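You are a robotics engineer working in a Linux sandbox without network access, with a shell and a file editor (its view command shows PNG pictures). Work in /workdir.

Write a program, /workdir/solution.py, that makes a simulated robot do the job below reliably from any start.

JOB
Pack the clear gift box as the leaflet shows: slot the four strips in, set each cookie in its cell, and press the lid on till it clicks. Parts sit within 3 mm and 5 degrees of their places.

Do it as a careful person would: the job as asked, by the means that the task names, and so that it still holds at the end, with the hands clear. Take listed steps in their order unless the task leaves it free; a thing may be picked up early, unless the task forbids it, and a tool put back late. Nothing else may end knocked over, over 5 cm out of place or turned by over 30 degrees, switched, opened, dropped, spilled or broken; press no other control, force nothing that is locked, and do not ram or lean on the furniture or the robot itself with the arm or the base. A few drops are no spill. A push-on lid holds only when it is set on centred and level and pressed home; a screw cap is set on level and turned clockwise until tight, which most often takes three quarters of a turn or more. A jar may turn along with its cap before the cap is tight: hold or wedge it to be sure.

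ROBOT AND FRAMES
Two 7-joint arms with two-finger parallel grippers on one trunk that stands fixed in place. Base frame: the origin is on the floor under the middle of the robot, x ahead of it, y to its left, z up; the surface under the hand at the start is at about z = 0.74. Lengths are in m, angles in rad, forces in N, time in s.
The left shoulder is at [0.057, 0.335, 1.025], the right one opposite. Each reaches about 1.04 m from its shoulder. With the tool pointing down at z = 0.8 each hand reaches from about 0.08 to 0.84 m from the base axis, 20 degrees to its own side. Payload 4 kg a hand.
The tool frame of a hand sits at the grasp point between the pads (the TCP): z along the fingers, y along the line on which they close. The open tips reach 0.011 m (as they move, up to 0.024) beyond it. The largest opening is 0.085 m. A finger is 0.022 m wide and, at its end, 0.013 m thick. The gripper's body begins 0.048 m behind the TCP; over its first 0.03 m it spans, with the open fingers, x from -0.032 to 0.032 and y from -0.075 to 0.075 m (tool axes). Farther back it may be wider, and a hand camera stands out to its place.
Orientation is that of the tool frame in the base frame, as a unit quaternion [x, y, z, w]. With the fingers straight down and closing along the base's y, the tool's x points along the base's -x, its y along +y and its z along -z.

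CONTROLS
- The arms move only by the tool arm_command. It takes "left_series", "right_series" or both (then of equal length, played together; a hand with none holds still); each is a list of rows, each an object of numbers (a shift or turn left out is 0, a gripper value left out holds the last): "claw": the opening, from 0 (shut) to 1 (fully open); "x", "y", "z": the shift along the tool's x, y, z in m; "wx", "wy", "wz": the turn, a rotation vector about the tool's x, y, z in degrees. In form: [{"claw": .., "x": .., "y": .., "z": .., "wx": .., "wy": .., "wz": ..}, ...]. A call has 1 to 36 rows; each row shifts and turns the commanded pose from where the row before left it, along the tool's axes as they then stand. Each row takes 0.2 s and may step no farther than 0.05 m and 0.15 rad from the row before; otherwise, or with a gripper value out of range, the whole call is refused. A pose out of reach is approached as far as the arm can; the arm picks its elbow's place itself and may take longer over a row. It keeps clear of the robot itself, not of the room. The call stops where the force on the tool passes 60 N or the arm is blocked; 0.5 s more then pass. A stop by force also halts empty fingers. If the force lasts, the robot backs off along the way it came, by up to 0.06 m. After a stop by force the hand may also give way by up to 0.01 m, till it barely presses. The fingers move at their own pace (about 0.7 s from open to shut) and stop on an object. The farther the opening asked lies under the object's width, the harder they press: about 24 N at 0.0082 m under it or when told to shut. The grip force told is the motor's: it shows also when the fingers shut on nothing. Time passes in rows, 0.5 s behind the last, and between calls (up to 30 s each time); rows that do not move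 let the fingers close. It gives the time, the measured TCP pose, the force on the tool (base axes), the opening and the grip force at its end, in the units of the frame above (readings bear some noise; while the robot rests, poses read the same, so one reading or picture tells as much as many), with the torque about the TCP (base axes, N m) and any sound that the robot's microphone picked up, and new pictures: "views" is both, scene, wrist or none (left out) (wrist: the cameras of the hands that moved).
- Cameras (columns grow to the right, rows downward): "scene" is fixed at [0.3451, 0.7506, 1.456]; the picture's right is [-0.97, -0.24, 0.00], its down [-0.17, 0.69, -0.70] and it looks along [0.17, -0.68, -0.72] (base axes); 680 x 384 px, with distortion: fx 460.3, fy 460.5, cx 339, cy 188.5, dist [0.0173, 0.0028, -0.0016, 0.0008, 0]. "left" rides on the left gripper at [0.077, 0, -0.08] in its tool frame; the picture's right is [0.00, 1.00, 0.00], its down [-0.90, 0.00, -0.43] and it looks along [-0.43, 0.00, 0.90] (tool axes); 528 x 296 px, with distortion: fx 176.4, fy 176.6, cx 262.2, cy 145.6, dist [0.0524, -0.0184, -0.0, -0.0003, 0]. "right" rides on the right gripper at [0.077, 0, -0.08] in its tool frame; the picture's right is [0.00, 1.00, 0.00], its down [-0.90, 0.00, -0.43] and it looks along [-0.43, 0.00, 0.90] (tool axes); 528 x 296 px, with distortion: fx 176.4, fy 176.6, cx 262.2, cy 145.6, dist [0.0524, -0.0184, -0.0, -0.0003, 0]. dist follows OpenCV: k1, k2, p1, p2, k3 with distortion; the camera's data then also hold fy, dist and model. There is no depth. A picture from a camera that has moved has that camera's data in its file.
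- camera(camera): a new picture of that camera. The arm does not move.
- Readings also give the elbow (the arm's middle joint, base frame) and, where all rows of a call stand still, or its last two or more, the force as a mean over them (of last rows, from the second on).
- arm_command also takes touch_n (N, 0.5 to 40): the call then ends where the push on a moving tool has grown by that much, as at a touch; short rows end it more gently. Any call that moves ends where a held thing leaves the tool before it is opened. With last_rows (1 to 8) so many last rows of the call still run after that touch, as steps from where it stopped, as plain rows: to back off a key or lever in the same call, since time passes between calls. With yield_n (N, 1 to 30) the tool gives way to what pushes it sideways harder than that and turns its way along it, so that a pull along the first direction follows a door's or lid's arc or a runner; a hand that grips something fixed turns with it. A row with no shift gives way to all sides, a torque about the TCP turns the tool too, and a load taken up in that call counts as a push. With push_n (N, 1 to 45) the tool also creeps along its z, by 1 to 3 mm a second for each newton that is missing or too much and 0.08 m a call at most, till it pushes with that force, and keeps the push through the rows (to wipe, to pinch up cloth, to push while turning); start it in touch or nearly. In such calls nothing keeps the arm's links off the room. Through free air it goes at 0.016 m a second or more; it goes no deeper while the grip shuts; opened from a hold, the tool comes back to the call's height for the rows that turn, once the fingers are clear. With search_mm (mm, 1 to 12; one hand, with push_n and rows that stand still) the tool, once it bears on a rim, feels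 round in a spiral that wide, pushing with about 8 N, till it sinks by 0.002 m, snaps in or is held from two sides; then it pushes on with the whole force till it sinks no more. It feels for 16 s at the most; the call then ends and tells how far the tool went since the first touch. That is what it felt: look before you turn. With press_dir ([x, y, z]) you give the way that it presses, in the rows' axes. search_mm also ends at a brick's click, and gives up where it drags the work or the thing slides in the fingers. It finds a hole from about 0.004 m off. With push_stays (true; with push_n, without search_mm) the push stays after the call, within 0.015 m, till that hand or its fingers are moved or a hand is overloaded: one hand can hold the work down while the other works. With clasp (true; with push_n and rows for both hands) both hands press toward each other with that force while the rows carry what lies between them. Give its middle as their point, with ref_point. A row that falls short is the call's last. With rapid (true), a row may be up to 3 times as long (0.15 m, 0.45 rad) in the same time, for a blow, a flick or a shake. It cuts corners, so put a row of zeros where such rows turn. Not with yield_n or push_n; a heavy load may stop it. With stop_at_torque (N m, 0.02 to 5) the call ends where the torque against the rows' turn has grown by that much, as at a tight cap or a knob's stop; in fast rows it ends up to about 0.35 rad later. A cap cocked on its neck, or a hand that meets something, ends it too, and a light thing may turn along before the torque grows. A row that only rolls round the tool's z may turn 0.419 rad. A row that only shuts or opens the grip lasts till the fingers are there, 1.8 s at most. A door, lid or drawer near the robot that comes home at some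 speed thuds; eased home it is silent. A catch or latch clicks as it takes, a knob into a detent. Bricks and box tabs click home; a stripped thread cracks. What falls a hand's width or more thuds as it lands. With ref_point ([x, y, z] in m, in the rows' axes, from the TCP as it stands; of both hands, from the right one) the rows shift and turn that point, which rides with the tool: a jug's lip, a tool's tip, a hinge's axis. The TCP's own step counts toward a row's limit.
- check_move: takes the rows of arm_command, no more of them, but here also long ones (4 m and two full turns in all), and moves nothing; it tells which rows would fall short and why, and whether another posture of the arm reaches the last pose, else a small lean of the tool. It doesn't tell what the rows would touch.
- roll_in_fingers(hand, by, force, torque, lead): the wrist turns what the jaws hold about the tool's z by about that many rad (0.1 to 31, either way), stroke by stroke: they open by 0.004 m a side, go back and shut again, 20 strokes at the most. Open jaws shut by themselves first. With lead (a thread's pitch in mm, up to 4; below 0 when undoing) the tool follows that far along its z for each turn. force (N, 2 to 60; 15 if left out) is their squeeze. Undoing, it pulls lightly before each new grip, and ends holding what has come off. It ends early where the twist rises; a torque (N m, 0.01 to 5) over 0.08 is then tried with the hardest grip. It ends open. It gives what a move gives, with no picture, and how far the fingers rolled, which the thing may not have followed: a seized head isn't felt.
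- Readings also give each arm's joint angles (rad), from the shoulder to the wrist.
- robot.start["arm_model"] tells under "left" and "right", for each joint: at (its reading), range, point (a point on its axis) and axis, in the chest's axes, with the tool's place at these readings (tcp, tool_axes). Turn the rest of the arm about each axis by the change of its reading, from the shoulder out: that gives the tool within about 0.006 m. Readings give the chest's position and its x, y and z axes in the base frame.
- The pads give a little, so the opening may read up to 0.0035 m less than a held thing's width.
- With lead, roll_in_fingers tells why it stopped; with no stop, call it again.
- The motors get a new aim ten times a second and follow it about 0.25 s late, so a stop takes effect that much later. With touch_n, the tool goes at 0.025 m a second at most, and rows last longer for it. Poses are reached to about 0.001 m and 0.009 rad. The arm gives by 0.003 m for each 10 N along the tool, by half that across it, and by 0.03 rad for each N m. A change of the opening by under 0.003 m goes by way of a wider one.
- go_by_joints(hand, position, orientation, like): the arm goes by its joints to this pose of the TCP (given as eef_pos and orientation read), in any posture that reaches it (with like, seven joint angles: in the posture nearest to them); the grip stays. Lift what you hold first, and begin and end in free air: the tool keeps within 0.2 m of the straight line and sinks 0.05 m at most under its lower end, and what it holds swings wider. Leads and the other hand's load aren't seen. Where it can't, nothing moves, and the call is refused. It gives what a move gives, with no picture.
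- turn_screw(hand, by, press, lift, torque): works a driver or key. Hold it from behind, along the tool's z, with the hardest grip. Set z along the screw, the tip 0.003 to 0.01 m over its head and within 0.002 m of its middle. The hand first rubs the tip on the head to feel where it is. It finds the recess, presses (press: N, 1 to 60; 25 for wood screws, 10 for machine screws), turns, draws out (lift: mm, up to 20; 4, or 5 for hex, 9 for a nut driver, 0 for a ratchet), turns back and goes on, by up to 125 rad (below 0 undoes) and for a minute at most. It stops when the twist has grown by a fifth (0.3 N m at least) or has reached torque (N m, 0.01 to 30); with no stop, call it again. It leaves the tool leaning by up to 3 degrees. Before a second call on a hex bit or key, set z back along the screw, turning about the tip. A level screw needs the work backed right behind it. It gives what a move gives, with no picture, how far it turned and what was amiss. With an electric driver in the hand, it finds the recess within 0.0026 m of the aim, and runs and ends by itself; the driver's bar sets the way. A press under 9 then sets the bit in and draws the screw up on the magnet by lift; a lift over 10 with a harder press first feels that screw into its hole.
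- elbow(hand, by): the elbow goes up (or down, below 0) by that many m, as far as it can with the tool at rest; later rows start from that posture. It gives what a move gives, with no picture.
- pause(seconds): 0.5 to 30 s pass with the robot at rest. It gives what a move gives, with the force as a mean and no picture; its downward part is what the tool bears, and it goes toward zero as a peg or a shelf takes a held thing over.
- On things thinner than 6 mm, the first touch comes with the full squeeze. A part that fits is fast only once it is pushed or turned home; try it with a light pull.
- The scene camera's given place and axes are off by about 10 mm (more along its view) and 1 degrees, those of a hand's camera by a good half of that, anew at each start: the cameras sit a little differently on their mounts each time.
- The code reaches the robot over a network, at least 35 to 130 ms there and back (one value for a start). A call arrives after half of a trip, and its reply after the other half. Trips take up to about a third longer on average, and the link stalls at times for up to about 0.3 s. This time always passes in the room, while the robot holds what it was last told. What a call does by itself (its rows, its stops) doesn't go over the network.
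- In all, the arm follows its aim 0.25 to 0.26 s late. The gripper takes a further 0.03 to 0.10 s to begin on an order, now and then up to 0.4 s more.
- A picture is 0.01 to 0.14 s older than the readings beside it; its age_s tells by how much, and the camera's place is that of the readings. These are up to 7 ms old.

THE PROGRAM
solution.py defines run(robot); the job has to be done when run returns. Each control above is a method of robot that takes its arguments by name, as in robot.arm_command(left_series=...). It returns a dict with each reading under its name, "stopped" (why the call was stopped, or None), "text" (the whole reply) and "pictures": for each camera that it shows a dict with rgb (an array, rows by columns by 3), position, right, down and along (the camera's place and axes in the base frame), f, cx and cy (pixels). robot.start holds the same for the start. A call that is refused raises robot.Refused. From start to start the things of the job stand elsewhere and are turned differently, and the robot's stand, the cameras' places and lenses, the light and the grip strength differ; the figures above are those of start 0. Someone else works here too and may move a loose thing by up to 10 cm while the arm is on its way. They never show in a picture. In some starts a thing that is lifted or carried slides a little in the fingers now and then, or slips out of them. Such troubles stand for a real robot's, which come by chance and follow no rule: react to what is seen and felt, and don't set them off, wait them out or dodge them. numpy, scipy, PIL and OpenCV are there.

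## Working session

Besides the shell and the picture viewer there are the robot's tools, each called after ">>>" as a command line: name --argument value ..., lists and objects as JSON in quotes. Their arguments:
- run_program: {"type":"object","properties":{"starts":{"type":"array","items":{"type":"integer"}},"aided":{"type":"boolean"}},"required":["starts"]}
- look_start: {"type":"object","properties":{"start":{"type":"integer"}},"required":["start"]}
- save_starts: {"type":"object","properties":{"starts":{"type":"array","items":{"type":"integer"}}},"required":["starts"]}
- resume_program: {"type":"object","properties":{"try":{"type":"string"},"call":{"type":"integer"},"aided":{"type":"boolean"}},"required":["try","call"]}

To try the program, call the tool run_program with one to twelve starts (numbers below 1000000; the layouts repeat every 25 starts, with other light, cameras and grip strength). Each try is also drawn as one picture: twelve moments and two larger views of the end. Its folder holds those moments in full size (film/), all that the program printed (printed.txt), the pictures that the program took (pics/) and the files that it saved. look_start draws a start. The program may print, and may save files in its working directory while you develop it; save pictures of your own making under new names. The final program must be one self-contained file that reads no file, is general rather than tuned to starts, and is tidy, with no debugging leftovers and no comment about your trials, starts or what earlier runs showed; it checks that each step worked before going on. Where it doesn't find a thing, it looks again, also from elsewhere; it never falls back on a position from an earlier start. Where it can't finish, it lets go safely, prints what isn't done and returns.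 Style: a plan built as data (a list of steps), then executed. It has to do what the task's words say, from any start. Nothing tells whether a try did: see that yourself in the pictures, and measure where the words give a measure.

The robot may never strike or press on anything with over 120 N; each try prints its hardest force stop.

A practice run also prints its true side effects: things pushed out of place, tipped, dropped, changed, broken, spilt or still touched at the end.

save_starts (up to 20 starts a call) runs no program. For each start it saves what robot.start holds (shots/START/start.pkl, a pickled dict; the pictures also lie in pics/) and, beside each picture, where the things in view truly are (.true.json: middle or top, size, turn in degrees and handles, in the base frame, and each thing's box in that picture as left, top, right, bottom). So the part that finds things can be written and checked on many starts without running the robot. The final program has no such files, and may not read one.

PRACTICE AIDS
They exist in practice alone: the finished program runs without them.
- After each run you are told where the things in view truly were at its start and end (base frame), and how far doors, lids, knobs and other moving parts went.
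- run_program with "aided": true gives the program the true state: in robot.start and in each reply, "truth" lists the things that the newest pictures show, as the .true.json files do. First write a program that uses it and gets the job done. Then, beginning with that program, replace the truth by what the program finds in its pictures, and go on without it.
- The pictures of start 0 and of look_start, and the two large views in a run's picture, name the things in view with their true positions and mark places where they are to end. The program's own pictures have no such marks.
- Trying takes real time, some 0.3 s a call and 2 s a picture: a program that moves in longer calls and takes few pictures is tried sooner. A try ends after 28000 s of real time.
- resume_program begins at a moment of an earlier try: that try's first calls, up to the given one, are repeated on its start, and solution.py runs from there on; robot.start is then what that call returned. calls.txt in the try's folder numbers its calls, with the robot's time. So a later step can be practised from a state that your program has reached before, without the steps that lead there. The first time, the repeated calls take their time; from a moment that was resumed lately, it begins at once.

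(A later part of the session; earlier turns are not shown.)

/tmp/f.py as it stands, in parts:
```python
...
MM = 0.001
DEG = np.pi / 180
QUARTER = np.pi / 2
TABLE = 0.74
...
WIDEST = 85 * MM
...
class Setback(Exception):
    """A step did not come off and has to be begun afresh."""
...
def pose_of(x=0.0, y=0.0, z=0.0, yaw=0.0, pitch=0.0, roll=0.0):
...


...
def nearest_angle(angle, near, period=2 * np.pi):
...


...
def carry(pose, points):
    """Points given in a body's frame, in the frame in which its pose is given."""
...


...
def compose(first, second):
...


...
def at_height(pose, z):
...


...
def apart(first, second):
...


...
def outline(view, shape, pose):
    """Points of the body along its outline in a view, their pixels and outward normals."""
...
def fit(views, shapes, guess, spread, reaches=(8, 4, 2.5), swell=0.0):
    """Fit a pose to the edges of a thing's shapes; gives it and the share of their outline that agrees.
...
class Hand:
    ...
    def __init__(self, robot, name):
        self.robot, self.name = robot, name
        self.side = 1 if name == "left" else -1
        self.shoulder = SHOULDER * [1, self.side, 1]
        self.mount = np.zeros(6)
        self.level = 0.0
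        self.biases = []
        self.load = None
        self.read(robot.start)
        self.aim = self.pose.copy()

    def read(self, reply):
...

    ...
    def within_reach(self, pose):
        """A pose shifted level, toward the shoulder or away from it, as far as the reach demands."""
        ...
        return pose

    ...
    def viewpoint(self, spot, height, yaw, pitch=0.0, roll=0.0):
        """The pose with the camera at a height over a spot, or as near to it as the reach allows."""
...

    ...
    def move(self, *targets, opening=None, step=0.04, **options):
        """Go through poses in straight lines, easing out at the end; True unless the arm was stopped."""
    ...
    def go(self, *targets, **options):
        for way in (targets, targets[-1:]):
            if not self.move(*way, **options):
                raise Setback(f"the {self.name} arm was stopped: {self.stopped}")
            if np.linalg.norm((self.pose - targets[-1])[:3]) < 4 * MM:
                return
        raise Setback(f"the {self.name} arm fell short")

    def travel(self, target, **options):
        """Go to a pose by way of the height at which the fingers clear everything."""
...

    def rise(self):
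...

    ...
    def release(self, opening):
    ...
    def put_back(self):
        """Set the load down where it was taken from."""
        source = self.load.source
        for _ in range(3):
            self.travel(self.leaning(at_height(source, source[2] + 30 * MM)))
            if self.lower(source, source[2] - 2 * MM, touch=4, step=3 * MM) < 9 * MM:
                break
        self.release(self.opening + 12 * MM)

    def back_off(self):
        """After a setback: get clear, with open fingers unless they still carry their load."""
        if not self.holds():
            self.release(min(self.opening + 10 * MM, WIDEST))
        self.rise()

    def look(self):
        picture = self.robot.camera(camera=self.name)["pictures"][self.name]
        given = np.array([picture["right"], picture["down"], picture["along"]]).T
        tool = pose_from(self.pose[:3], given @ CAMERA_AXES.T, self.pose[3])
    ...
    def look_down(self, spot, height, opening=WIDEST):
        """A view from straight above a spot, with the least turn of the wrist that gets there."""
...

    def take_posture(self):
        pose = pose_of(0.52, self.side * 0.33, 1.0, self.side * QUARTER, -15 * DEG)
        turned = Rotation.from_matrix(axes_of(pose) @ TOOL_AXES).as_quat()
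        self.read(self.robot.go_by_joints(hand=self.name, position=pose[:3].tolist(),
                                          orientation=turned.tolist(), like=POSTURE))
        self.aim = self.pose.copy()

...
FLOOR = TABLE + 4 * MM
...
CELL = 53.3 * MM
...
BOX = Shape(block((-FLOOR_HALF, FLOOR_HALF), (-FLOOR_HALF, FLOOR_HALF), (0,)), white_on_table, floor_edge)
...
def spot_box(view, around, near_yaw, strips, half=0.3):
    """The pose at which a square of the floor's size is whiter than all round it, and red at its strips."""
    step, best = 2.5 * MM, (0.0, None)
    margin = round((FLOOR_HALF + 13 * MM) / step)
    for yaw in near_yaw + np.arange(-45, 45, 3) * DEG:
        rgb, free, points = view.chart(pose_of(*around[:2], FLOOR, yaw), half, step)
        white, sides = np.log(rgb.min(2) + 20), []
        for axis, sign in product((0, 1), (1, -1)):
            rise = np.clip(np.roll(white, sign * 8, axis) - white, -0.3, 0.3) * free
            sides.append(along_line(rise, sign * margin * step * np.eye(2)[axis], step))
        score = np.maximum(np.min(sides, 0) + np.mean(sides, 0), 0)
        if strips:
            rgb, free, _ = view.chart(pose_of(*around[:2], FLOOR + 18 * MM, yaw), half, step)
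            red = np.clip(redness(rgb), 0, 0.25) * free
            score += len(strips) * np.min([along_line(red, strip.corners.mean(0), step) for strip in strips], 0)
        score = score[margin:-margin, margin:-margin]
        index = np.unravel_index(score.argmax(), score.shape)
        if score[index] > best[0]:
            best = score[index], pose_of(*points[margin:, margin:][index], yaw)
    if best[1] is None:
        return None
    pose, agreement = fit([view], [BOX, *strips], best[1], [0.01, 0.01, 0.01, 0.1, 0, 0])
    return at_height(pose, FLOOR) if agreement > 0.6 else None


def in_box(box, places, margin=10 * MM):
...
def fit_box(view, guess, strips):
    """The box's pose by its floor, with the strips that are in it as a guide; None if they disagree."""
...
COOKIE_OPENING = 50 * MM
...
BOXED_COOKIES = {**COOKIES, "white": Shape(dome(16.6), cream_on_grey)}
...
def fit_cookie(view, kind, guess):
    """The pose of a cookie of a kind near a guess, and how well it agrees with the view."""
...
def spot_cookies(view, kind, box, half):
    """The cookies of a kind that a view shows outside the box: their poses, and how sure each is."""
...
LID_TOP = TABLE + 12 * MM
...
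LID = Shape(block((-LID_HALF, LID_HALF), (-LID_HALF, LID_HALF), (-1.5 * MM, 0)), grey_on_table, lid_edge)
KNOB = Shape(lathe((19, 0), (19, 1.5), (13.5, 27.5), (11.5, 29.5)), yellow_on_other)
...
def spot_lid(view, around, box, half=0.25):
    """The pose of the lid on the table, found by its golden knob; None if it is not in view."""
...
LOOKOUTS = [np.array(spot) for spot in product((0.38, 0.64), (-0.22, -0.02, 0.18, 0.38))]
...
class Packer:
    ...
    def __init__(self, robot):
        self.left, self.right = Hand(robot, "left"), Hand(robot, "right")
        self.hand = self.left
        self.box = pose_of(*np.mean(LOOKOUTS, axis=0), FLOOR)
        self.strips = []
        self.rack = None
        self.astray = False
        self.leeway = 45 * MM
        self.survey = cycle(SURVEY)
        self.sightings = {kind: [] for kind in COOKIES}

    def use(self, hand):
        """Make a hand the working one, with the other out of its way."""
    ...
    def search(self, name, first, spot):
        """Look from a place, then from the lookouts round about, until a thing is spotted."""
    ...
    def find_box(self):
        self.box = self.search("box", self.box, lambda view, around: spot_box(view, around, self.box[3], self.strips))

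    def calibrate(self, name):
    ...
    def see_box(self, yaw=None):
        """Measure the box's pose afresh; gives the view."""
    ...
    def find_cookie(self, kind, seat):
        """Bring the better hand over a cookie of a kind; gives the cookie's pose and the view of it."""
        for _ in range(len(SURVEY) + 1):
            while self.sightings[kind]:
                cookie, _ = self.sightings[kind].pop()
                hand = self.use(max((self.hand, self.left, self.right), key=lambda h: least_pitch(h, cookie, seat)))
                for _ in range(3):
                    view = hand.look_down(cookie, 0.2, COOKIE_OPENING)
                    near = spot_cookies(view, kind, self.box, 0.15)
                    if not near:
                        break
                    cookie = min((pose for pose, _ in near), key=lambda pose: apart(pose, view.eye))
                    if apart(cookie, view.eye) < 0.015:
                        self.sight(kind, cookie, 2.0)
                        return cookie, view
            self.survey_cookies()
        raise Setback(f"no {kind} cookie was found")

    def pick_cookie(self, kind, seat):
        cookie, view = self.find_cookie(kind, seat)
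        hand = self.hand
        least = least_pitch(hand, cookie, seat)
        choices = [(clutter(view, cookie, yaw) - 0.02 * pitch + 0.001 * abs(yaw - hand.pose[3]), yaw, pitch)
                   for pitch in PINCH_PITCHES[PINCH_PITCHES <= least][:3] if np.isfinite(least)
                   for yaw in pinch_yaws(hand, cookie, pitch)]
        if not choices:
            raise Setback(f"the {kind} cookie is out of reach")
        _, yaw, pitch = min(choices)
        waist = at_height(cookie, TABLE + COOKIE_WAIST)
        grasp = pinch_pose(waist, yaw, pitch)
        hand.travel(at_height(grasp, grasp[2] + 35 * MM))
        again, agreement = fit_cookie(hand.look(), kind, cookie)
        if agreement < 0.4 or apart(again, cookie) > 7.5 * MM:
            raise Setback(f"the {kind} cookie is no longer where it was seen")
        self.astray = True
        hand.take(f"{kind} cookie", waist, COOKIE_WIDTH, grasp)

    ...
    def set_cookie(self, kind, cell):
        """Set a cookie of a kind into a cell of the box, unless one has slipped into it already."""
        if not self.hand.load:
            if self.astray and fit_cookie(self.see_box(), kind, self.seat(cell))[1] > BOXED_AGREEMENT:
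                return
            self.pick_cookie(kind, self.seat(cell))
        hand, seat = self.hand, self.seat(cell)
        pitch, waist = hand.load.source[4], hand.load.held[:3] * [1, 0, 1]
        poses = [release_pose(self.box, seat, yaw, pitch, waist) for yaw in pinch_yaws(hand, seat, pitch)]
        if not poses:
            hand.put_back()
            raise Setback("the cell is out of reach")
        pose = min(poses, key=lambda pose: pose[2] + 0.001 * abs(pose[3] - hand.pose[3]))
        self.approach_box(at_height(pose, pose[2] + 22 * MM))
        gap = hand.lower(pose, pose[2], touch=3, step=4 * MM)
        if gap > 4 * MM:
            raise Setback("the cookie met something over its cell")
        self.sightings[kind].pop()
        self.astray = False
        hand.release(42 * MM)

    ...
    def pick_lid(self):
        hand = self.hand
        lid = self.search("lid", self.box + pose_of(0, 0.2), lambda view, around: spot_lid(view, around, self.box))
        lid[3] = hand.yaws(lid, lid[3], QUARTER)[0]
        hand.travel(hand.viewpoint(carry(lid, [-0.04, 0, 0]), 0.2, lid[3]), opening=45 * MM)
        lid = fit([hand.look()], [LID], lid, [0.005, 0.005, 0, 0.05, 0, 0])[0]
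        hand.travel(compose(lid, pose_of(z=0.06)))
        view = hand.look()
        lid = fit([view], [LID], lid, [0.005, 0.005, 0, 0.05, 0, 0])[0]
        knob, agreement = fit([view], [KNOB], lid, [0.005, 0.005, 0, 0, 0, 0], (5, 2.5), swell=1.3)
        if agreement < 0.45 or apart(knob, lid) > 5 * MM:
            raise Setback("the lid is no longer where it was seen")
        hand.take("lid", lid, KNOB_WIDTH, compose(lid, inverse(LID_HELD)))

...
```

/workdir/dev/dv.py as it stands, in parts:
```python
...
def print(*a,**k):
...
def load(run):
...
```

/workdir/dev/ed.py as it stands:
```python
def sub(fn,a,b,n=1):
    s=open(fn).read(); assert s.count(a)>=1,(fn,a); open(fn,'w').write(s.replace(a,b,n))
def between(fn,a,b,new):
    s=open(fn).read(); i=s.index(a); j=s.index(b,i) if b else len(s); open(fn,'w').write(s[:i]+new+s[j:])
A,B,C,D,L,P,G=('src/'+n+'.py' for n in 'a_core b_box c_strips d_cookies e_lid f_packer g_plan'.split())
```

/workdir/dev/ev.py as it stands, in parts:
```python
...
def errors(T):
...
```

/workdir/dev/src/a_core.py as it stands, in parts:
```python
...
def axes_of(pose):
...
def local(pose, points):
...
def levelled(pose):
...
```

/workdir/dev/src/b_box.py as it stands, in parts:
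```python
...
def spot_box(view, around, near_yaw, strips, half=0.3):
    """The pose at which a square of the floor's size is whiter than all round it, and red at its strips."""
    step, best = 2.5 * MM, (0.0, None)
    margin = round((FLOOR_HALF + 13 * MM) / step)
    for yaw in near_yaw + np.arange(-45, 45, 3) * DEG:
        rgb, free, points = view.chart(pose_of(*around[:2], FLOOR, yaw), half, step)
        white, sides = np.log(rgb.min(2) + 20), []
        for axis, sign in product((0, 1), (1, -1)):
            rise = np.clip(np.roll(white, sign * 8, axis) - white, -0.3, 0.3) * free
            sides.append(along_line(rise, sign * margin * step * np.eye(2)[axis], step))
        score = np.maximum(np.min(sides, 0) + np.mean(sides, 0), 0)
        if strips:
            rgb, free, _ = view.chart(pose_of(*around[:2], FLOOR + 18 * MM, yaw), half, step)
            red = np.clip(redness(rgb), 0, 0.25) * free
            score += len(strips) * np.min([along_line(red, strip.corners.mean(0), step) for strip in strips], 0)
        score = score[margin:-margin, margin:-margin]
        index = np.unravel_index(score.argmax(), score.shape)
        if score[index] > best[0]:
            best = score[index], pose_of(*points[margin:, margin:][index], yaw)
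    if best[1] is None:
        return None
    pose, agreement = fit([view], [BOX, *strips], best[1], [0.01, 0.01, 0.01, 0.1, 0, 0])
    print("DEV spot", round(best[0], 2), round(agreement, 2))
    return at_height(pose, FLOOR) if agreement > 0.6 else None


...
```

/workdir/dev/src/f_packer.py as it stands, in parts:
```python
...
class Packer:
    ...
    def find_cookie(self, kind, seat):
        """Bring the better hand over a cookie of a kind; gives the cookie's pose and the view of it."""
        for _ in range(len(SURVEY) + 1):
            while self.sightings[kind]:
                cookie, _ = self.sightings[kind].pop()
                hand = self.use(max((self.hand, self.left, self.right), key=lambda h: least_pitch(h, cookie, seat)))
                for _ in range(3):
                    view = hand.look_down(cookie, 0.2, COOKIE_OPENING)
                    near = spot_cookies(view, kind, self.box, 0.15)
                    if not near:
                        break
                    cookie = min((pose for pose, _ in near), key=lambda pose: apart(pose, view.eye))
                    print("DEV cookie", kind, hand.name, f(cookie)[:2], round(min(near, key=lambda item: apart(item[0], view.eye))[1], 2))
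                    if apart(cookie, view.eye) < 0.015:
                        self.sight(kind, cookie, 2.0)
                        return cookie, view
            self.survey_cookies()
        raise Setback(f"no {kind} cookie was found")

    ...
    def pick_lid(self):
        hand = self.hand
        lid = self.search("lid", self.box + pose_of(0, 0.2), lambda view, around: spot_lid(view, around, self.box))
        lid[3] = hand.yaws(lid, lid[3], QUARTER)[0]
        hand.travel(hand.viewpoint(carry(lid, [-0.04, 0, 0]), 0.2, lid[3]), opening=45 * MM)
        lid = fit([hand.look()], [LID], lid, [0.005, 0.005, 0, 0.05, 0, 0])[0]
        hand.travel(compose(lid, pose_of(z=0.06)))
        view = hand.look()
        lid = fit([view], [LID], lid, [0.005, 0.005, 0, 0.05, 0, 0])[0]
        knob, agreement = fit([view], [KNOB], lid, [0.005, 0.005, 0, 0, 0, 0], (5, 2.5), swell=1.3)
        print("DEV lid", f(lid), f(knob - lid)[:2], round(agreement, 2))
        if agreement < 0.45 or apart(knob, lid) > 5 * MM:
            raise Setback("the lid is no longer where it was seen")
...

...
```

```bash
cd /workdir/dev; python - <<'EOF'
from ed import *
# box search: confirm from right above
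sub(B,'''    return at_height(pose, FLOOR) if agreement > 0.6 else None''','''    return at_height(pose, FLOOR) if agreement > 0.6 and len(outline(view, BOX, pose)[0]) > 35 else None''')
sub(B,'''round(best[0], 2), round(agreement, 2))''','''round(best[0], 2), len(outline(view, BOX, pose)[0]), round(agreement, 2))''')
sub(P,'''        self.box = self.search("box", self.box, lambda view, around: spot_box(view, around, self.box[3], self.strips))
''','''        """Search for the box; a sighting counts once it is borne out from right above."""
        def confirmed(view, around):
            for _ in range(3):
                box = spot_box(view, around, self.box[3], self.strips)
                if box is None or apart(box, view.eye) < 0.05:
                    return box
                view, around = self.hand.look_down(box, 0.3), box
            return None

        self.box = self.search("box", self.box, confirmed)
''')
sub(P,"self.box = pose_of(*np.mean(LOOKOUTS, axis=0), FLOOR)","self.box = pose_of(0.47, 0.16, FLOOR)")
# posture recovery
sub(A,'''        self.load = None
        self.read(robot.start)''','''        self.load = None
        self.cramped = False
        self.read(robot.start)''')
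sub(A,'''        raise Setback(f"the {self.name} arm fell short")''','''        self.cramped = True
        raise Setback(f"the {self.name} arm fell short")''')
sub(A,'''            self.release(min(self.opening + 10 * MM, WIDEST))
        self.rise()
''','''            self.release(min(self.opening + 10 * MM, WIDEST))
        self.rise()
        if self.cramped:
            self.move(self.within_reach(at_height(self.aim, TABLE + 0.24)))
            self.take_posture()
''')
sub(A,'''    def take_posture(self):
''','''    def take_posture(self):
        self.cramped = False
''')
# lid
between(P,'''        hand.travel(hand.viewpoint(carry(lid, [-0.04''','''        print("DEV lid"''','''        hand.travel(compose(lid, pose_of(z=0.06)), opening=45 * MM)
        view = hand.look()
        knob, agreement = fit([view], [KNOB], lid, [0.005, 0.005, 0, 0, 0, 0], (10, 5, 2.5), swell=1.3)
        lid = fit([view], [LID], knob, [0.002, 0.002, 0, 0.05, 0, 0], (6, 4, 2.5))[0]
''')
# cookies
sub(P,'''                cookie, _ = self.sightings[kind].pop()
''','''                cookie, agreement = self.sightings[kind].pop()
''')
between(P,'''                for _ in range(3):
                    view = hand.look_down(cookie, 0.2''','''                    print("DEV cookie"''','''                for height in (0.2, 0.18, 0.23):
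                    view = hand.look_down(cookie, height, COOKIE_OPENING)
                    near = [pose for pose, _ in spot_cookies(view, kind, self.box, 0.15)]
                    if not near and agreement < 0.8:
                        break
                    cookie = min(near, key=lambda pose: apart(pose, view.eye), default=cookie)
''')
sub(P,"round(min(near, key=lambda item: apart(item[0], view.eye))[1], 2))","round(fit_cookie(view, kind, cookie)[1], 2))")
sub(P,"                    if apart(cookie, view.eye) < 0.015:","                    if near and apart(cookie, view.eye) < 0.015:")
sub(P,'''        hand.travel(at_height(grasp, grasp[2] + 35 * MM))
        again''','''        above = at_height(grasp, grasp[2] + 35 * MM)
        hand.travel(above)
        again''')
sub(P,'''            raise Setback(f"the {kind} cookie is no longer where it was seen")
''','''            if apart(self.find_cookie(kind, seat)[0], cookie) > 2 * MM:
                raise Setback(f"the {kind} cookie is no longer where it was seen")
            self.use(hand).travel(above)
''')
sub(P,'''            if self.astray and fit_cookie(self.see_box()''','''            self.scattered |= self.astray
            if self.scattered and fit_cookie(self.see_box()''')
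sub(P,'''        self.astray = False
        self.leeway''','''        self.astray = False
        self.scattered = False
        self.leeway''')
EOF
python mkfinal.py /tmp/f.py; python - <<'EOF'
from dv import *
import dv
for run in sorted(glob.glob('../runs/0[34][0-9]_*')):
    try: V,Cs=load(run.split('/')[-1])
    except Exception: continue
    vs=[v for v in V if 'pick_lid' in v.l['where'] and v.l.get('truth')]
    if len(vs)<3 or '034' in run: continue
    s=[v for v in vs if 'search' in v.l['where']][0]; h=[v for v in vs if v.eye[2]<0.92][0]
    L=[t for t in h.l['truth'] if 'square lid' in t['name']]
    if not L: continue
    T=pose_of(*L[0]['centre'][:2],LID_TOP,L[0]['yaw']*DEG)
    lid=spot_lid(s,s.eye,pose_of(9,9))
    if lid is None: print(run,'none'); continue
    knob,a=fit([h],[KNOB],lid,[0.005,0.005,0,0,0,0],(10,5,2.5),swell=1.3)
    p,b=fit([h],[LID],knob,[0.002,0.002,0,0.05,0,0],(6,4,2.5))
    print(run[-9:],f"{apart(lid,T)*1000:.1f} {apart(knob,T)*1000:.1f} {apart(p,T)*1000:.1f} {nearest_angle(p[3]-T[3],0,QUARTER)/DEG:.1f} {a:.2f} {b:.2f}",end=' | ')
EOF
```

```text
undefined set()
never read {None, '_', '__init__'}
unused in top_edge {'eye'}
unused in top_and_ends {'eye'}
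unused in lid_edge {'eye'}
1433 lines; over 120: 0 max 120
3_start67 0.5 1.9 0.6 -0.1 0.78 0.87 | 3_start68 1.1 1.2 0.7 -0.0 0.73 0.97 | 3_start69 1.3 2.1 0.2 0.4 0.73 0.79 | 3_start70 2.0 2.1 0.3 -0.5 0.75 0.70 | 3_start71 1.9 1.6 0.1 -0.4 0.81 1.00 | 3_start78 2.3 2.7 0.9 -0.1 0.79 0.92 | 3_start89 1.7 1.9 0.7 -0.0 0.76 0.83 | 3_start91 1.0 1.7 0.2 0.3 0.80 0.97 | start2000 1.7 1.8 0.3 -0.1 0.73 1.00 | start2001 0.9 1.8 0.4 -0.2 0.74 1.00 | start2004 1.4 1.8 0.4 0.1 0.77 0.91 | start2007 1.0 1.7 0.3 -0.2 0.77 0.87 | start2008 2.3 2.5 0.7 -0.1 0.81 0.75 | start2009 1.5 1.2 0.6 0.2 0.79 0.77 | start2010 1.6 2.3 0.5 0.3 0.73 0.99 | start2011 0.8 1.6 0.6 0.1 0.73 1.00 | start2012 2.3 2.3 0.4 -0.4 0.78 0.80 | start2013 1.6 1.6 0.3 -0.1 0.73 0.74 | start2015 1.6 2.0 0.5 -0.0 0.77 0.73 | start2003 2.4 2.6 0.8 -0.2 0.79 0.91 | start2005 1.4 1.7 0.0 0.4 0.81 0.89 | start2006 1.4 1.8 0.5 0.3 0.70 1.00 | start2010 1.8 2.3 0.5 0.3 0.76 1.00 | start2011 1.9 2.7 1.1 0.1 0.85 1.00 | start2012 2.4 2.1 0.3 -0.4 0.70 0.79 | start2013 1.5 1.6 0.4 0.0 0.73 0.73 | start2014 1.0 2.1 0.7 0.1 0.77 0.84 | start2016 0.9 1.5 0.6 0.3 0.76 0.96 | start2017 1.0 1.8 0.7 -0.0 0.78 0.87 | start2023 1.9 2.2 0.3 -0.4 0.71 1.00 | start2024 1.2 1.4 0.6 -0.5 0.79 0.90 | _start103 2.1 2.6 1.1 -0.2 0.76 0.90 | _start105 1.4 1.5 0.3 0.3 0.77 0.89 | _start107 2.2 1.8 0.4 -0.1 0.72 0.86 | _start120 2.1 2.2 0.3 -0.6 0.71 0.71 | _start124 0.8 1.4 0.2 -0.4 0.77 0.90 | 
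```

```bash
cd /workdir/dev; cat src/*.py wrap.py > ../solution.py; cp -r src src_v11
```

```text
(no output)
```

>>> run_program --starts '[107,113,114,128,130,131,139,148,149,153,155,164]' --aided true

```text
start 107: the program ran to its end; ended at 685 s after 311 calls; force stops 0; side effects: none; picture: runs/042_start107/film.png
truly, at the start (base frame, m): clear gift box middle [0.482, 0.073, 0.758], turned -4.0 degrees; red divider strip middle [0.616, 0.188, 0.76], turned -92.0 degrees; red divider strip middle [0.649, 0.187, 0.76], turned -92.0 degrees; red divider strip middle [0.682, 0.185, 0.76], turned -92.0 degrees; red divider strip middle [0.715, 0.184, 0.76], turned -92.0 degrees; white sugar cookie middle [0.66, -0.305, 0.753], turned -69.0 degrees; yellow pineapple cookie middle [0.395, -0.257, 0.753], turned 90.0 degrees; yellow pineapple cookie middle [0.61, -0.023, 0.753], turned 151.0 degrees; yellow pineapple cookie middle [0.416, -0.111, 0.757], turned 172.0 degrees; yellow pineapple cookie middle [0.707, -0.045, 0.753], turned -79.0 degrees; brown cocoa cookie middle [0.531, -0.296, 0.753], turned 105.0 degrees; brown cocoa cookie middle [0.464, -0.303, 0.753], turned -178.0 degrees; brown cocoa cookie middle [0.498, -0.127, 0.757], turned 121.0 degrees; brown cocoa cookie middle [0.762, -0.023, 0.753], turned 98.0 degrees; clear square lid middle [0.495, 0.29, 0.76], turned -90.0 degrees; long cookie tray middle [0.558, -0.157, 0.744], turned -90.0 degrees
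truly, at the end (base frame, m): clear gift box middle [0.483, 0.073, 0.758], turned -4.0 degrees; red divider strip middle [0.457, 0.075, 0.756], turned -94.0 degrees; red divider strip middle [0.51, 0.071, 0.756], turned -94.0 degrees; red divider strip middle [0.485, 0.099, 0.756], turned -4.0 degrees; red divider strip middle [0.482, 0.046, 0.756], turned -4.0 degrees; white sugar cookie middle [0.483, 0.073, 0.757], turned -68.0 degrees; yellow pineapple cookie middle [0.486, 0.126, 0.757], turned 95.0 degrees; yellow pineapple cookie middle [0.43, 0.077, 0.757], turned 96.0 degrees; yellow pineapple cookie middle [0.537, 0.069, 0.757], turned 170.0 degrees; yellow pineapple cookie middle [0.479, 0.02, 0.757], turned -59.0 degrees; brown cocoa cookie middle [0.542, 0.121, 0.757], turned 95.0 degrees; brown cocoa cookie middle [0.533, 0.018, 0.757], turned -177.0 degrees; brown cocoa cookie middle [0.435, 0.13, 0.757], turned 124.0 degrees; brown cocoa cookie middle [0.427, 0.023, 0.757], turned 92.0 degrees; clear square lid middle [0.483, 0.073, 0.787], turned -94.0 degrees; yellow fluted disc middle [0.447, -0.467, 0.761], turned -90.0 degrees
214 cell (1, 1): the brown cookie is no longer where it was seen
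311 The box is packed and shut.

start 113: the program ran to its end; ended at 719 s after 307 calls; force stops 0; side effects: none; picture: runs/042_start113/film.png
truly, at the start (base frame, m): clear gift box middle [0.533, 0.197, 0.758], turned -97.0 degrees; red divider strip middle [0.685, 0.312, 0.76], turned -61.0 degrees; red divider strip middle [0.714, 0.328, 0.76], turned -61.0 degrees; red divider strip middle [0.743, 0.344, 0.76], turned -61.0 degrees; red divider strip middle [0.772, 0.36, 0.76], turned -61.0 degrees; white sugar cookie middle [0.68, 0.172, 0.753], turned 41.0 degrees; yellow pineapple cookie middle [0.532, 0.041, 0.757], turned 162.0 degrees; yellow pineapple cookie middle [0.641, -0.155, 0.753], turned 5.0 degrees; yellow pineapple cookie middle [0.522, -0.137, 0.753], turned -165.0 degrees; yellow pineapple cookie middle [0.694, -0.139, 0.753], turned 96.0 degrees; brown cocoa cookie middle [0.453, -0.114, 0.753], turned -118.0 degrees; brown cocoa cookie middle [0.832, -0.093, 0.753], turned 104.0 degrees; brown cocoa cookie middle [0.637, 0.005, 0.757], turned -32.0 degrees; brown cocoa cookie middle [0.742, 0.105, 0.753], turned 3.0 degrees; clear square lid middle [0.512, 0.498, 0.76], turned -83.0 degrees; wooden strip rack middle [0.728, 0.336, 0.749], turned -61.0 degrees
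truly, at the end (base frame, m): clear gift box middle [0.536, 0.195, 0.758], turned -97.0 degrees; red divider strip middle [0.51, 0.199, 0.756], turned -97.0 degrees; red divider strip middle [0.562, 0.192, 0.756], turned -97.0 degrees; red divider strip middle [0.539, 0.221, 0.756], turned -7.0 degrees; red divider strip middle [0.533, 0.168, 0.756], turned -7.0 degrees; white sugar cookie middle [0.535, 0.194, 0.757], turned 44.0 degrees; yellow pineapple cookie middle [0.529, 0.141, 0.757], turned -134.0 degrees; yellow pineapple cookie middle [0.542, 0.248, 0.757], turned 144.0 degrees; yellow pineapple cookie middle [0.483, 0.201, 0.757], turned -167.0 degrees; yellow pineapple cookie middle [0.589, 0.189, 0.757], turned -64.0 degrees; brown cocoa cookie middle [0.476, 0.149, 0.757], turned -120.0 degrees; brown cocoa cookie middle [0.581, 0.135, 0.757], turned 102.0 degrees; brown cocoa cookie middle [0.489, 0.254, 0.757], turned -36.0 degrees; brown cocoa cookie middle [0.595, 0.241, 0.757], turned 6.0 degrees; clear square lid middle [0.536, 0.195, 0.787], turned -97.0 degrees; green dotted ring middle [0.497, -0.403, 0.765], turned -90.0 degrees
307 The box is packed and shut.

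start 114: the program ran to its end; ended at 614 s after 280 calls; force stops 0; side effects: none; picture: runs/042_start114/film.png
truly, at the start (base frame, m): 
truly, at the end (base frame, m): clear gift box middle [0.47, 0.027, 0.758], turned -93.0 degrees; red divider strip middle [0.444, 0.028, 0.756], turned -93.0 degrees; red divider strip middle [0.497, 0.026, 0.756], turned -93.0 degrees; red divider strip middle [0.472, 0.054, 0.756], turned -3.0 degrees; red divider strip middle [0.47, 0.0, 0.756], turned -3.0 degrees; white sugar cookie middle [0.47, 0.025, 0.757], turned -141.0 degrees; yellow pineapple cookie middle [0.416, 0.03, 0.757], turned -38.0 degrees; yellow pineapple cookie middle [0.469, -0.026, 0.757], turned -33.0 degrees; yellow pineapple cookie middle [0.473, 0.08, 0.757], turned -155.0 degrees; yellow pineapple cookie middle [0.524, 0.025, 0.757], turned -44.0 degrees; brown cocoa cookie middle [0.52, -0.028, 0.757], turned 83.0 degrees; brown cocoa cookie middle [0.415, -0.023, 0.757], turned -18.0 degrees; brown cocoa cookie middle [0.526, 0.078, 0.757], turned -168.0 degrees; brown cocoa cookie middle [0.421, 0.084, 0.757], turned 134.0 degrees; clear square lid middle [0.47, 0.027, 0.787], turned 87.0 degrees; yellow fluted disc middle [0.447, -0.467, 0.761], turned -90.0 degrees
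280 The box is packed and shut.

start 128: the program ran to its end; ended at 861 s after 378 calls; force stops 0; side effects: none; picture: runs/042_start128/film.png
truly, at the start (base frame, m): 
truly, at the end (base frame, m): clear gift box middle [0.496, 0.129, 0.758], turned -101.0 degrees; red divider strip middle [0.47, 0.134, 0.756], turned -101.0 degrees; red divider strip middle [0.522, 0.124, 0.756], turned -101.0 degrees; red divider strip middle [0.501, 0.155, 0.756], turned -11.0 degrees; red divider strip middle [0.491, 0.103, 0.756], turned -11.0 degrees; white sugar cookie middle [0.496, 0.129, 0.757], turned 170.0 degrees; yellow pineapple cookie middle [0.506, 0.182, 0.757], turned 12.0 degrees; yellow pineapple cookie middle [0.485, 0.077, 0.757], turned -76.0 degrees; yellow pineapple cookie middle [0.548, 0.119, 0.757], turned -93.0 degrees; yellow pineapple cookie middle [0.445, 0.139, 0.757], turned -94.0 degrees; brown cocoa cookie middle [0.538, 0.067, 0.757], turned 114.0 degrees; brown cocoa cookie middle [0.432, 0.086, 0.757], turned -165.0 degrees; brown cocoa cookie middle [0.453, 0.191, 0.757], turned 86.0 degrees; brown cocoa cookie middle [0.558, 0.172, 0.757], turned 15.0 degrees; clear square lid middle [0.496, 0.129, 0.787], turned -11.0 degrees; green dotted ring middle [0.497, -0.503, 0.765], turned -90.0 degrees
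24 e the right camera on the box: the views of the box disagree
229  (0, -1): the fingers met something beside the yellow cookie
315 ll (-1, 1): a cookie does not stay in the middle of its cell
378 The box is packed and shut.

start 130: the program ran to its end; ended at 580 s after 269 calls; force stops 0; side effects: none; picture: runs/042_start130/film.png
truly, at the start (base frame, m): 
truly, at the end (base frame, m): clear gift box middle [0.355, 0.075, 0.758], turned -92.0 degrees; red divider strip middle [0.328, 0.076, 0.756], turned -92.0 degrees; red divider strip middle [0.381, 0.074, 0.756], turned -92.0 degrees; red divider strip middle [0.356, 0.101, 0.756], turned 178.0 degrees; red divider strip middle [0.354, 0.048, 0.756], turned 178.0 degrees; white sugar cookie middle [0.354, 0.075, 0.757], turned 148.0 degrees; yellow pineapple cookie middle [0.408, 0.072, 0.757], turned 104.0 degrees; yellow pineapple cookie middle [0.301, 0.078, 0.757], turned -96.0 degrees; yellow pineapple cookie middle [0.357, 0.127, 0.757], turned -75.0 degrees; yellow pineapple cookie middle [0.352, 0.022, 0.757], turned -148.0 degrees; brown cocoa cookie middle [0.407, 0.02, 0.757], turned 101.0 degrees; brown cocoa cookie middle [0.304, 0.131, 0.757], turned -141.0 degrees; brown cocoa cookie middle [0.3, 0.025, 0.757], turned 4.0 degrees; brown cocoa cookie middle [0.41, 0.125, 0.757], turned 118.0 degrees; clear square lid middle [0.355, 0.075, 0.787], turned -92.0 degrees; green dotted ring middle [0.347, -0.503, 0.765], turned -90.0 degrees
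269 The box is packed and shut.

start 131: the program ran to its end; ended at 637 s after 288 calls; force stops 0; side effects: none; picture: runs/042_start131/film.png
truly, at the start (base frame, m): 
truly, at the end (base frame, m): clear gift box middle [0.409, 0.02, 0.758], turned -93.0 degrees; red divider strip middle [0.383, 0.022, 0.756], turned -93.0 degrees; red divider strip middle [0.436, 0.019, 0.756], turned -93.0 degrees; red divider strip middle [0.411, 0.046, 0.756], turned 177.0 degrees; red divider strip middle [0.408, -0.007, 0.756], turned 177.0 degrees; white sugar cookie middle [0.408, 0.02, 0.757], turned 44.0 degrees; yellow pineapple cookie middle [0.355, 0.024, 0.757], turned -120.0 degrees; yellow pineapple cookie middle [0.462, 0.017, 0.757], turned 74.0 degrees; yellow pineapple cookie middle [0.406, -0.032, 0.757], turned -66.0 degrees; yellow pineapple cookie middle [0.412, 0.073, 0.757], turned 27.0 degrees; brown cocoa cookie middle [0.358, 0.077, 0.757], turned 83.0 degrees; brown cocoa cookie middle [0.466, 0.071, 0.757], turned -10.0 degrees; brown cocoa cookie middle [0.458, -0.035, 0.757], turned -122.0 degrees; brown cocoa cookie middle [0.354, -0.031, 0.757], turned -14.0 degrees; clear square lid middle [0.409, 0.02, 0.787], turned -93.0 degrees; yellow fluted disc middle [0.397, -0.467, 0.761], turned -90.0 degrees
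288 The box is packed and shut.

start 139: the program ran to its end; ended at 609 s after 273 calls; force stops 0; side effects: none; picture: runs/042_start139/film.png
truly, at the start (base frame, m): 
truly, at the end (base frame, m): clear gift box middle [0.467, 0.027, 0.758], turned -93.0 degrees; red divider strip middle [0.441, 0.029, 0.756], turned -93.0 degrees; red divider strip middle [0.493, 0.026, 0.756], turned -93.0 degrees; red divider strip middle [0.469, 0.054, 0.756], turned -3.0 degrees; red divider strip middle [0.465, 0.001, 0.756], turned -3.0 degrees; yellow pineapple cookie middle [0.413, 0.031, 0.757], turned 11.0 degrees; yellow pineapple cookie middle [0.464, -0.026, 0.757], turned -174.0 degrees; yellow pineapple cookie middle [0.471, 0.081, 0.757], turned -155.0 degrees; yellow pineapple cookie middle [0.519, 0.025, 0.757], turned -46.0 degrees; brown cocoa cookie middle [0.522, 0.077, 0.757], turned 92.0 degrees; brown cocoa cookie middle [0.411, -0.022, 0.757], turned -8.0 degrees; brown cocoa cookie middle [0.416, 0.083, 0.757], turned -169.0 degrees; brown cocoa cookie middle [0.516, -0.029, 0.757], turned 130.0 degrees; clear square lid middle [0.467, 0.027, 0.787], turned 87.0 degrees; yellow fluted disc middle [0.447, -0.467, 0.761], turned -90.0 degrees; yellow fluted disc middle [0.447, -0.381, 0.761], turned -90.0 degrees
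273 The box is packed and shut.

start 148: the program ran to its end; ended at 628 s after 289 calls; force stops 0; side effects: none; picture: runs/042_start148/film.png
truly, at the start (base frame, m): 
truly, at the end (base frame, m): clear gift box middle [0.419, 0.12, 0.758], turned -93.0 degrees; red divider strip middle [0.393, 0.121, 0.756], turned -93.0 degrees; red divider strip middle [0.446, 0.118, 0.756], turned -93.0 degrees; red divider strip middle [0.421, 0.146, 0.756], turned 177.0 degrees; red divider strip middle [0.418, 0.094, 0.756], turned 177.0 degrees; white sugar cookie middle [0.419, 0.121, 0.757], turned -93.0 degrees; yellow pineapple cookie middle [0.473, 0.116, 0.757], turned 145.0 degrees; yellow pineapple cookie middle [0.367, 0.122, 0.757], turned -26.0 degrees; yellow pineapple cookie middle [0.423, 0.173, 0.757], turned -151.0 degrees; yellow pineapple cookie middle [0.418, 0.066, 0.757], turned 108.0 degrees; brown cocoa cookie middle [0.476, 0.17, 0.757], turned 26.0 degrees; brown cocoa cookie middle [0.368, 0.176, 0.757], turned -56.0 degrees; brown cocoa cookie middle [0.468, 0.063, 0.757], turned -106.0 degrees; brown cocoa cookie middle [0.364, 0.069, 0.757], turned -33.0 degrees; clear square lid middle [0.419, 0.12, 0.787], turned 177.0 degrees; green dotted ring middle [0.397, -0.453, 0.765], turned -90.0 degrees
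188 ll (0, -1): the yellow cookie is no longer where it was seen
289 The box is packed and shut.

start 149: the program ran to its end; ended at 688 s after 312 calls; force stops 0; side effects: none; picture: runs/042_start149/film.png
truly, at the start (base frame, m): 
truly, at the end (base frame, m): clear gift box middle [0.47, 0.067, 0.758], turned -97.0 degrees; red divider strip middle [0.497, 0.064, 0.756], turned -97.0 degrees; red divider strip middle [0.444, 0.07, 0.756], turned -97.0 degrees; red divider strip middle [0.474, 0.093, 0.756], turned 173.0 degrees; red divider strip middle [0.467, 0.041, 0.756], turned 173.0 degrees; white sugar cookie middle [0.469, 0.068, 0.757], turned 134.0 degrees; yellow pineapple cookie middle [0.463, 0.015, 0.757], turned 141.0 degrees; yellow pineapple cookie middle [0.417, 0.075, 0.757], turned -139.0 degrees; yellow pineapple cookie middle [0.477, 0.119, 0.757], turned -139.0 degrees; yellow pineapple cookie middle [0.522, 0.061, 0.757], turned 103.0 degrees; brown cocoa cookie middle [0.41, 0.021, 0.757], turned 77.0 degrees; brown cocoa cookie middle [0.516, 0.008, 0.757], turned -108.0 degrees; brown cocoa cookie middle [0.423, 0.127, 0.757], turned 89.0 degrees; brown cocoa cookie middle [0.529, 0.113, 0.757], turned -25.0 degrees; clear square lid middle [0.47, 0.067, 0.787], turned -97.0 degrees; yellow fluted disc middle [0.447, -0.467, 0.761], turned -90.0 degrees
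249 in cell (1, -1): the brown cookie is not between the fingers
312 The box is packed and shut.

start 153: the program ran to its end; ended at 931 s after 398 calls; force stops 0; side effects: none; picture: runs/042_start153/film.png
truly, at the start (base frame, m): 
truly, at the end (base frame, m): clear gift box middle [0.531, 0.081, 0.758], turned -100.0 degrees; red divider strip middle [0.505, 0.085, 0.756], turned -100.0 degrees; red divider strip middle [0.557, 0.076, 0.756], turned -100.0 degrees; red divider strip middle [0.535, 0.107, 0.756], turned -10.0 degrees; red divider strip middle [0.526, 0.054, 0.756], turned -10.0 degrees; white sugar cookie middle [0.53, 0.08, 0.757], turned 172.0 degrees; yellow pineapple cookie middle [0.54, 0.133, 0.757], turned -19.0 degrees; yellow pineapple cookie middle [0.522, 0.027, 0.757], turned -72.0 degrees; yellow pineapple cookie middle [0.583, 0.07, 0.757], turned -87.0 degrees; yellow pineapple cookie middle [0.479, 0.09, 0.757], turned -94.0 degrees; brown cocoa cookie middle [0.487, 0.142, 0.757], turned 117.0 degrees; brown cocoa cookie middle [0.574, 0.019, 0.757], turned -157.0 degrees; brown cocoa cookie middle [0.469, 0.038, 0.757], turned 83.0 degrees; brown cocoa cookie middle [0.591, 0.124, 0.757], turned 15.0 degrees; clear square lid middle [0.531, 0.081, 0.787], turned -10.0 degrees; green dotted ring middle [0.497, -0.503, 0.765], turned -90.0 degrees
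50 ng left the tool; the commanded pose is now the measured one
206 ell (0, 1): the yellow cookie is no longer where it was seen
255 n cell (0, -1): the yellow cookie is not between the fingers
264  (0, -1): the fingers met something beside the yellow cookie
384 press the lid on: the lid rests on the rim
398 The box is packed and shut.

start 155: the program ran to its end; ended at 614 s after 283 calls; force stops 0; side effects: none; picture: runs/042_start155/film.png
truly, at the start (base frame, m): 
truly, at the end (base frame, m): clear gift box middle [0.356, 0.075, 0.758], turned -93.0 degrees; red divider strip middle [0.33, 0.076, 0.756], turned -93.0 degrees; red divider strip middle [0.383, 0.073, 0.756], turned -93.0 degrees; red divider strip middle [0.358, 0.101, 0.756], turned 177.0 degrees; red divider strip middle [0.355, 0.048, 0.756], turned -3.0 degrees; white sugar cookie middle [0.357, 0.075, 0.757], turned 148.0 degrees; yellow pineapple cookie middle [0.41, 0.073, 0.757], turned 127.0 degrees; yellow pineapple cookie middle [0.303, 0.078, 0.757], turned -76.0 degrees; yellow pineapple cookie middle [0.359, 0.127, 0.757], turned -46.0 degrees; yellow pineapple cookie middle [0.354, 0.021, 0.757], turned 57.0 degrees; brown cocoa cookie middle [0.407, 0.019, 0.757], turned 101.0 degrees; brown cocoa cookie middle [0.412, 0.126, 0.757], turned -147.0 degrees; brown cocoa cookie middle [0.301, 0.024, 0.757], turned 6.0 degrees; brown cocoa cookie middle [0.305, 0.13, 0.757], turned 116.0 degrees; clear square lid middle [0.356, 0.075, 0.787], turned -93.0 degrees; green dotted ring middle [0.347, -0.503, 0.765], turned -90.0 degrees
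160 ell (0, 1): the yellow cookie is no longer where it was seen
283 The box is packed and shut.

start 164: the program ran to its end; ended at 638 s after 293 calls; force stops 0; side effects: none; picture: runs/042_start164/film.png
truly, at the start (base frame, m): 
truly, at the end (base frame, m): clear gift box middle [0.468, 0.027, 0.758], turned -94.0 degrees; red divider strip middle [0.441, 0.029, 0.756], turned -94.0 degrees; red divider strip middle [0.494, 0.026, 0.756], turned -94.0 degrees; red divider strip middle [0.469, 0.054, 0.756], turned -4.0 degrees; red divider strip middle [0.466, 0.001, 0.756], turned -4.0 degrees; white sugar cookie middle [0.469, 0.027, 0.757], turned -141.0 degrees; yellow pineapple cookie middle [0.414, 0.03, 0.757], turned 3.0 degrees; yellow pineapple cookie middle [0.464, -0.026, 0.757], turned -175.0 degrees; yellow pineapple cookie middle [0.52, 0.024, 0.757], turned 137.0 degrees; yellow pineapple cookie middle [0.472, 0.08, 0.757], turned 33.0 degrees; brown cocoa cookie middle [0.411, -0.023, 0.757], turned 82.0 degrees; brown cocoa cookie middle [0.518, -0.029, 0.757], turned -20.0 degrees; brown cocoa cookie middle [0.524, 0.077, 0.757], turned -165.0 degrees; brown cocoa cookie middle [0.419, 0.084, 0.757], turned 140.0 degrees; clear square lid middle [0.468, 0.027, 0.787], turned 86.0 degrees; yellow fluted disc middle [0.447, -0.467, 0.761], turned -90.0 degrees
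236 ell (1, -1): the brown cookie is no longer where it was seen
293 The box is packed and shut.
```

```bash
cd /workdir/dev; cat > ev2.py <<'EOF'
from ev import *
for run in sorted(glob.glob('../runs/'+sys.argv[1]+'_*')):
    V,C=load(run.split('/')[-1])
    T=[r['truth'] for n,k,r in C if r.get('truth')]
    E=[e for e in map(errors,T[-14:]) if e and len(e.get('c',[]))==9]
    last=errors(T[-1])
    e=E[-1] if E else last
    print(run[-8:],len(e.get('c',[])),'max c',max(e.get('c',[9])),'s',max(map(abs,e.get('s',[9]))),'tilt',e['tilt'],last.get('lid'))
EOF
python ev2.py 042; cd ../runs; F='s/  */ /g; s/\[ /[/g'; echo 128; grep -B22 -A10 "does not stay" 042_start128/dev.txt | sed "$F" | cut -c1-90; echo 149; grep -B4 -A4 "not between" 042_start149/dev.txt | sed "$F" | cut -c1-110; echo 153; grep -B4 -A8 "not between" 042_start153/dev.txt | sed "$F" | cut -c1-110;  tail -22 042_start153/dev.txt | sed "$F" | cut -c1-110
```

```text
start107 9 max c 2.6 s 0.5 tilt 0 ([0.0, 0.0, 29.0], 0)
start113 9 max c 1.5 s 0.6 tilt 0 ([0.0, 0.0, 29.0], 0)
start114 9 max c 2.0 s 0.6 tilt 0 ([0.0, 0.0, 29.0], 0)
start128 9 max c 1.7 s 0.1 tilt 0 ([0.0, 0.0, 29.0], 0)
start130 9 max c 1.4 s 0.6 tilt 0 ([0.0, 0.0, 29.0], 0)
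start131 9 max c 1.8 s 0.5 tilt 0 ([0.0, 0.0, 29.0], 0)
start139 9 max c 1.5 s 0.6 tilt 0 ([0.0, 0.0, 29.0], 0)
start148 9 max c 1.9 s 0.6 tilt 0 ([0.0, 0.0, 29.0], 0)
start149 9 max c 1.5 s 0.6 tilt 0 ([0.0, 0.0, 29.0], 0)
start153 9 max c 1.8 s 0.9 tilt 0 ([0.0, 0.0, 29.0], 0)
start155 9 max c 1.2 s 0.6 tilt 0 ([0.0, 0.0, 29.0], 0)
start164 9 max c 1.4 s 0.6 tilt 0 ([0.0, 0.0, 29.0], 0)
128
282 box [-0.3 0.3 0. -1. ] 0.98 0.98 0.98
282 landed (1, 1) [-0.2 1.1] 1.0
282 done centre the cookie in cell (1, 1)
284 box [-0. 0.1 0. -0.1] 0.98 0.98 0.98
287 cookie brown right [572.3 -231. ] 1.0
289 hover 0 0.002 [-1.8 0.5] 0.82
291 grip brown cookie [0. -0.2 -20. 30. -0. -0. ] 0.0353 [-0.1 0.3 -0.6]
294 stands [0.7 -1.2 -0.2] 0.77
295 drop (-1, 1) 57 [1.3 0.3 2.3 -0. 0.1 0.1] False
297 done set a brown cookie in cell (-1, 1)
299 box [-0.2 -0.4 0. 1.7] 0.95 0.95 0.95
299 landed (-1, 1) [2.1 2.6] 1.0
301 slide [-2.1 -2.6] 1.9 True
302 slid [-2.3 -3.8 0.5 0. 0.1 0. ] [-0.5 -0.4 0.6] None
305 box [-0. 0.1 0. -0.6] 0.96 0.96 0.96
305 landed (-1, 1) [2.1 2.6] 1.0
307 slide [-2.1 -2.6] 2.1 True
308 slid [-1.4 -1.9 -0.5 -0.1 -0.1 0.1] [-0.1 0.5 -0.2] None
311 box [0.1 0.2 0. -2.4] 0.97 0.97 0.97
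311 landed (-1, 1) [2.1 2.4] 1.0
313 slide [-2.1 -2.4] -1.3 True
314 slid [-2.4 -1.8 1. 0.2 -0.1 0.2] [-0.3 0.5 0.5] None
315 centre the cookie in cell (-1, 1): a cookie does not stay in the middle of its cell
319 box [-0.1 -0.1 0. 1.3] 0.98 0.98 0.98
319 landed (-1, 1) [-0.3 0.1] 1.0
319 done centre the cookie in cell (-1, 1)
321 box [0.3 0.1 0. -0.3] 0.98 0.98 0.98
323 cookie brown right [450.8 -219. ] 1.0
325 hover 0 0.003 [-0.7 1.9] 0.84
327 grip brown cookie [0.6 0.2 -20.3 60. -0. 0. ] 0.0353 [-0.9 -0.4 2.8]
330 stands [0.1 0.6 -0.1] 0.98
331 drop (1, -1) 57 [1.4 -0.8 -0.2 0.1 -0. 0. ] False
333 done set a brown cookie in cell (1, -1)
149
243 done centre the cookie in cell (-1, 1)
245 cookie brown right [528.6 -251.6] 1.0
247 hover 0 0.006 [-0.9 1.4] 0.84
249 grip brown cookie [-0.1 0.1 -20.3 67.5 0. 0. ] 0.0001 [0. -0.1 -0.4]
249 set a brown cookie in cell (1, -1): the brown cookie is not between the fingers
253 box [-0.3 -0.1 0. -0.2] 0.98 0.98 0.98
255 cookie brown right [573.3 -314.5] 1.0
257 cookie brown right [574. -315.1] 1.0
259 hover 0 0.007 [-0.3 1.5] 0.84
153
249 sightings [0.72 0.06] {'w': [], 'y': [[893, -93]], 'b': [[573, -228], [656, -72], [453, -219], [779, 38]]}
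251 cookie yellow right [895.9 -95.7] 1.0
253 hover -32 0.016 [0.6 -0.1] 1.0
255 grip yellow cookie [6.8 -0. -23.3 188.8 -31.7 4.7] 0.0002 [-1.9 0.6 5.8]
255 set a yellow cookie in cell (0, -1): the yellow cookie is not between the fingers
259 box [0.4 0.2 0. -1.7] 1.0 1.0 1.0
261 cookie yellow right [913. -96.] 1.0
263 hover -36 0.017 [0.3 -0.1] 1.0
264 set a yellow cookie in cell (0, -1): the fingers met something beside the yellow cookie
268 box [0. -0.1 0. 0.4] 1.0 1.0 1.0
270 cookie yellow right [913.4 -96.3] 1.0
272 hover -36 0.018 [-0.2 0.1] 1.0
274 grip yellow cookie [6.7 0. -22. 180. -36. -0. ] 0.0349 [-1.4 0. 2.1]
368 landed (1, 1) [-1.5 -0.2] 1.0
368 landed (-1, 1) [0. -0.2] 1.0
368 landed (1, -1) [-0.4 0.1] 1.0
368 landed (-1, -1) [-0.5 0.3] 1.0
368 done check all cookies
371 box [-0.1 -0.7 0. 1.4] 0.96 0.96 0.96
377 lid [540.6 336.5 752. 66. -0. 0. ] [-0.9 -1.6] 0.78
379 grip lid [-0. -0.2 -28.7 0. -0. 0. ] 0.0266 [-0.2 0.7 1. ]
382 stands [0.3 0.9 -0. ] 0.9
382 held [0.2 0.3 -28.8 0.2 0.2 0. ] 0.96
384 lid touch [0.5 -1. 7.4 -0. 0.2 0. ] 
384 press the lid on: the lid rests on the rim
388 box [-0.1 0.5 0. -2.3] 0.93 0.93 0.93
391 stands [0.4 0.4 0.1] 0.88
391 held [0.1 0.2 -27.6 4.4 0.2 0. ] 0.93
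393 lid touch [-0.4 -0.8 1.2 0.2 0. 0.2] 
394 HEARD snap
394 lid press 22 [-0.3 -0.7 -0.2 0.2 0. -0. ] [-1.3 0. 0.8] snap
396 done press the lid on
398 shut [-0.3 -1. ] 1.0
398 done check the lid
398 The box is packed and shut.
```

```bash
cd /workdir/dev; grep -E "landed \((1, 1|-1, 1)\)" ../runs/042_start107/dev.txt; cat > c7.py <<'EOF'
from dv import *
import sys
R=[]
for run in sorted(glob.glob('../runs/03[369]_*')+glob.glob('../runs/04[12]_*'))[int(sys.argv[1])::2]:
    V,Cs=load(run.split('/')[-1])
    vs=[v for v in V if v.l.get('truth') and 'centre_cookies' in v.l['where'] and 'see_box' in v.l['where']]
    for v in vs[-3:]:
        B=[t for t in v.l['truth'] if 'gift box' in t['name']]
        if not B: continue
        tb=pose_of(*B[0]['centre'][:2],FLOOR,B[0]['yaw']*DEG)
        box=fit_box(v,tb,[])
        if box is None: continue
        for t in v.l['truth']:
            if 'cookie' not in t['name'] or 'tray' in t['name'] or t['tilt']>10: continue
            c=pose_of(*t['centre'][:2],FLOOR); kind=t['name'].split()[0]
            if not in_box(tb,c[:3]): continue
            cell=np.round(local(box,c[:3])[:2]/CELL); seat=compose(box,pose_of(*cell*CELL))
            p,a=fit_cookie(v,kind,seat)
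            if a<0.57: continue
            q=fit([v],[BOXED_COOKIES[kind]],p,[0.002,0.002,0,0,0,0],(3,2.5))[0]
            e=((q-box)-(c-tb))[:2]*1000
            out=(seat-box)[:2]; out=out/(np.linalg.norm(out)+1e-9)
            R.append([run[-9:],kind,*e,e@out,*(axes_of(levelled(v.tool)).T@np.r_[e,0])[:2],apart(q,seat)*1000])
pickle.dump(R,open(f'r{sys.argv[1]}.pkl','wb'))
EOF
(python c7.py 0 & python c7.py 1; wait); python - <<'EOF'
import pickle,numpy as np
R=pickle.load(open('/workdir/dev/r0.pkl','rb'))+pickle.load(open('/workdir/dev/r1.pkl','rb'))
np.set_printoptions(precision=2,suppress=True,linewidth=200)
for kind in('white','yellow','brown'):
    A=np.array([r[2:] for r in R if r[1]==kind]); print(kind,len(A),'mean x y radial toolx tooly meas',A.mean(0),'sd',A.std(0),'meas pct',np.percentile(A[:,-1],[50,80,95]))
EOF
```

```text
230 landed (1, 1) [ 1.6 -0.5] 1.0
244 landed (-1, 1) [0.7 0.7] 1.0
292 landed (1, 1) [ 1.7 -0.6] 1.0
292 landed (-1, 1) [0.8 0.9] 1.0
white 132 mean x y radial toolx tooly meas [-0.11  0.09  0.   -0.09  0.04  0.89] sd [0.47 0.46 0.   0.45 0.5  0.4 ] meas pct [0.82 1.18 1.67]
yellow 528 mean x y radial toolx tooly meas [-0.03 -0.04  0.07  0.12  0.13  0.8 ] sd [0.47 0.46 0.49 0.42 0.47 0.39] meas pct [0.78 1.13 1.52]
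brown 482 mean x y radial toolx tooly meas [ 0.18 -0.02  0.18 -0.06  0.16  0.85] sd [0.44 0.44 0.45 0.44 0.44 0.54] meas pct [0.76 1.21 1.59]
```

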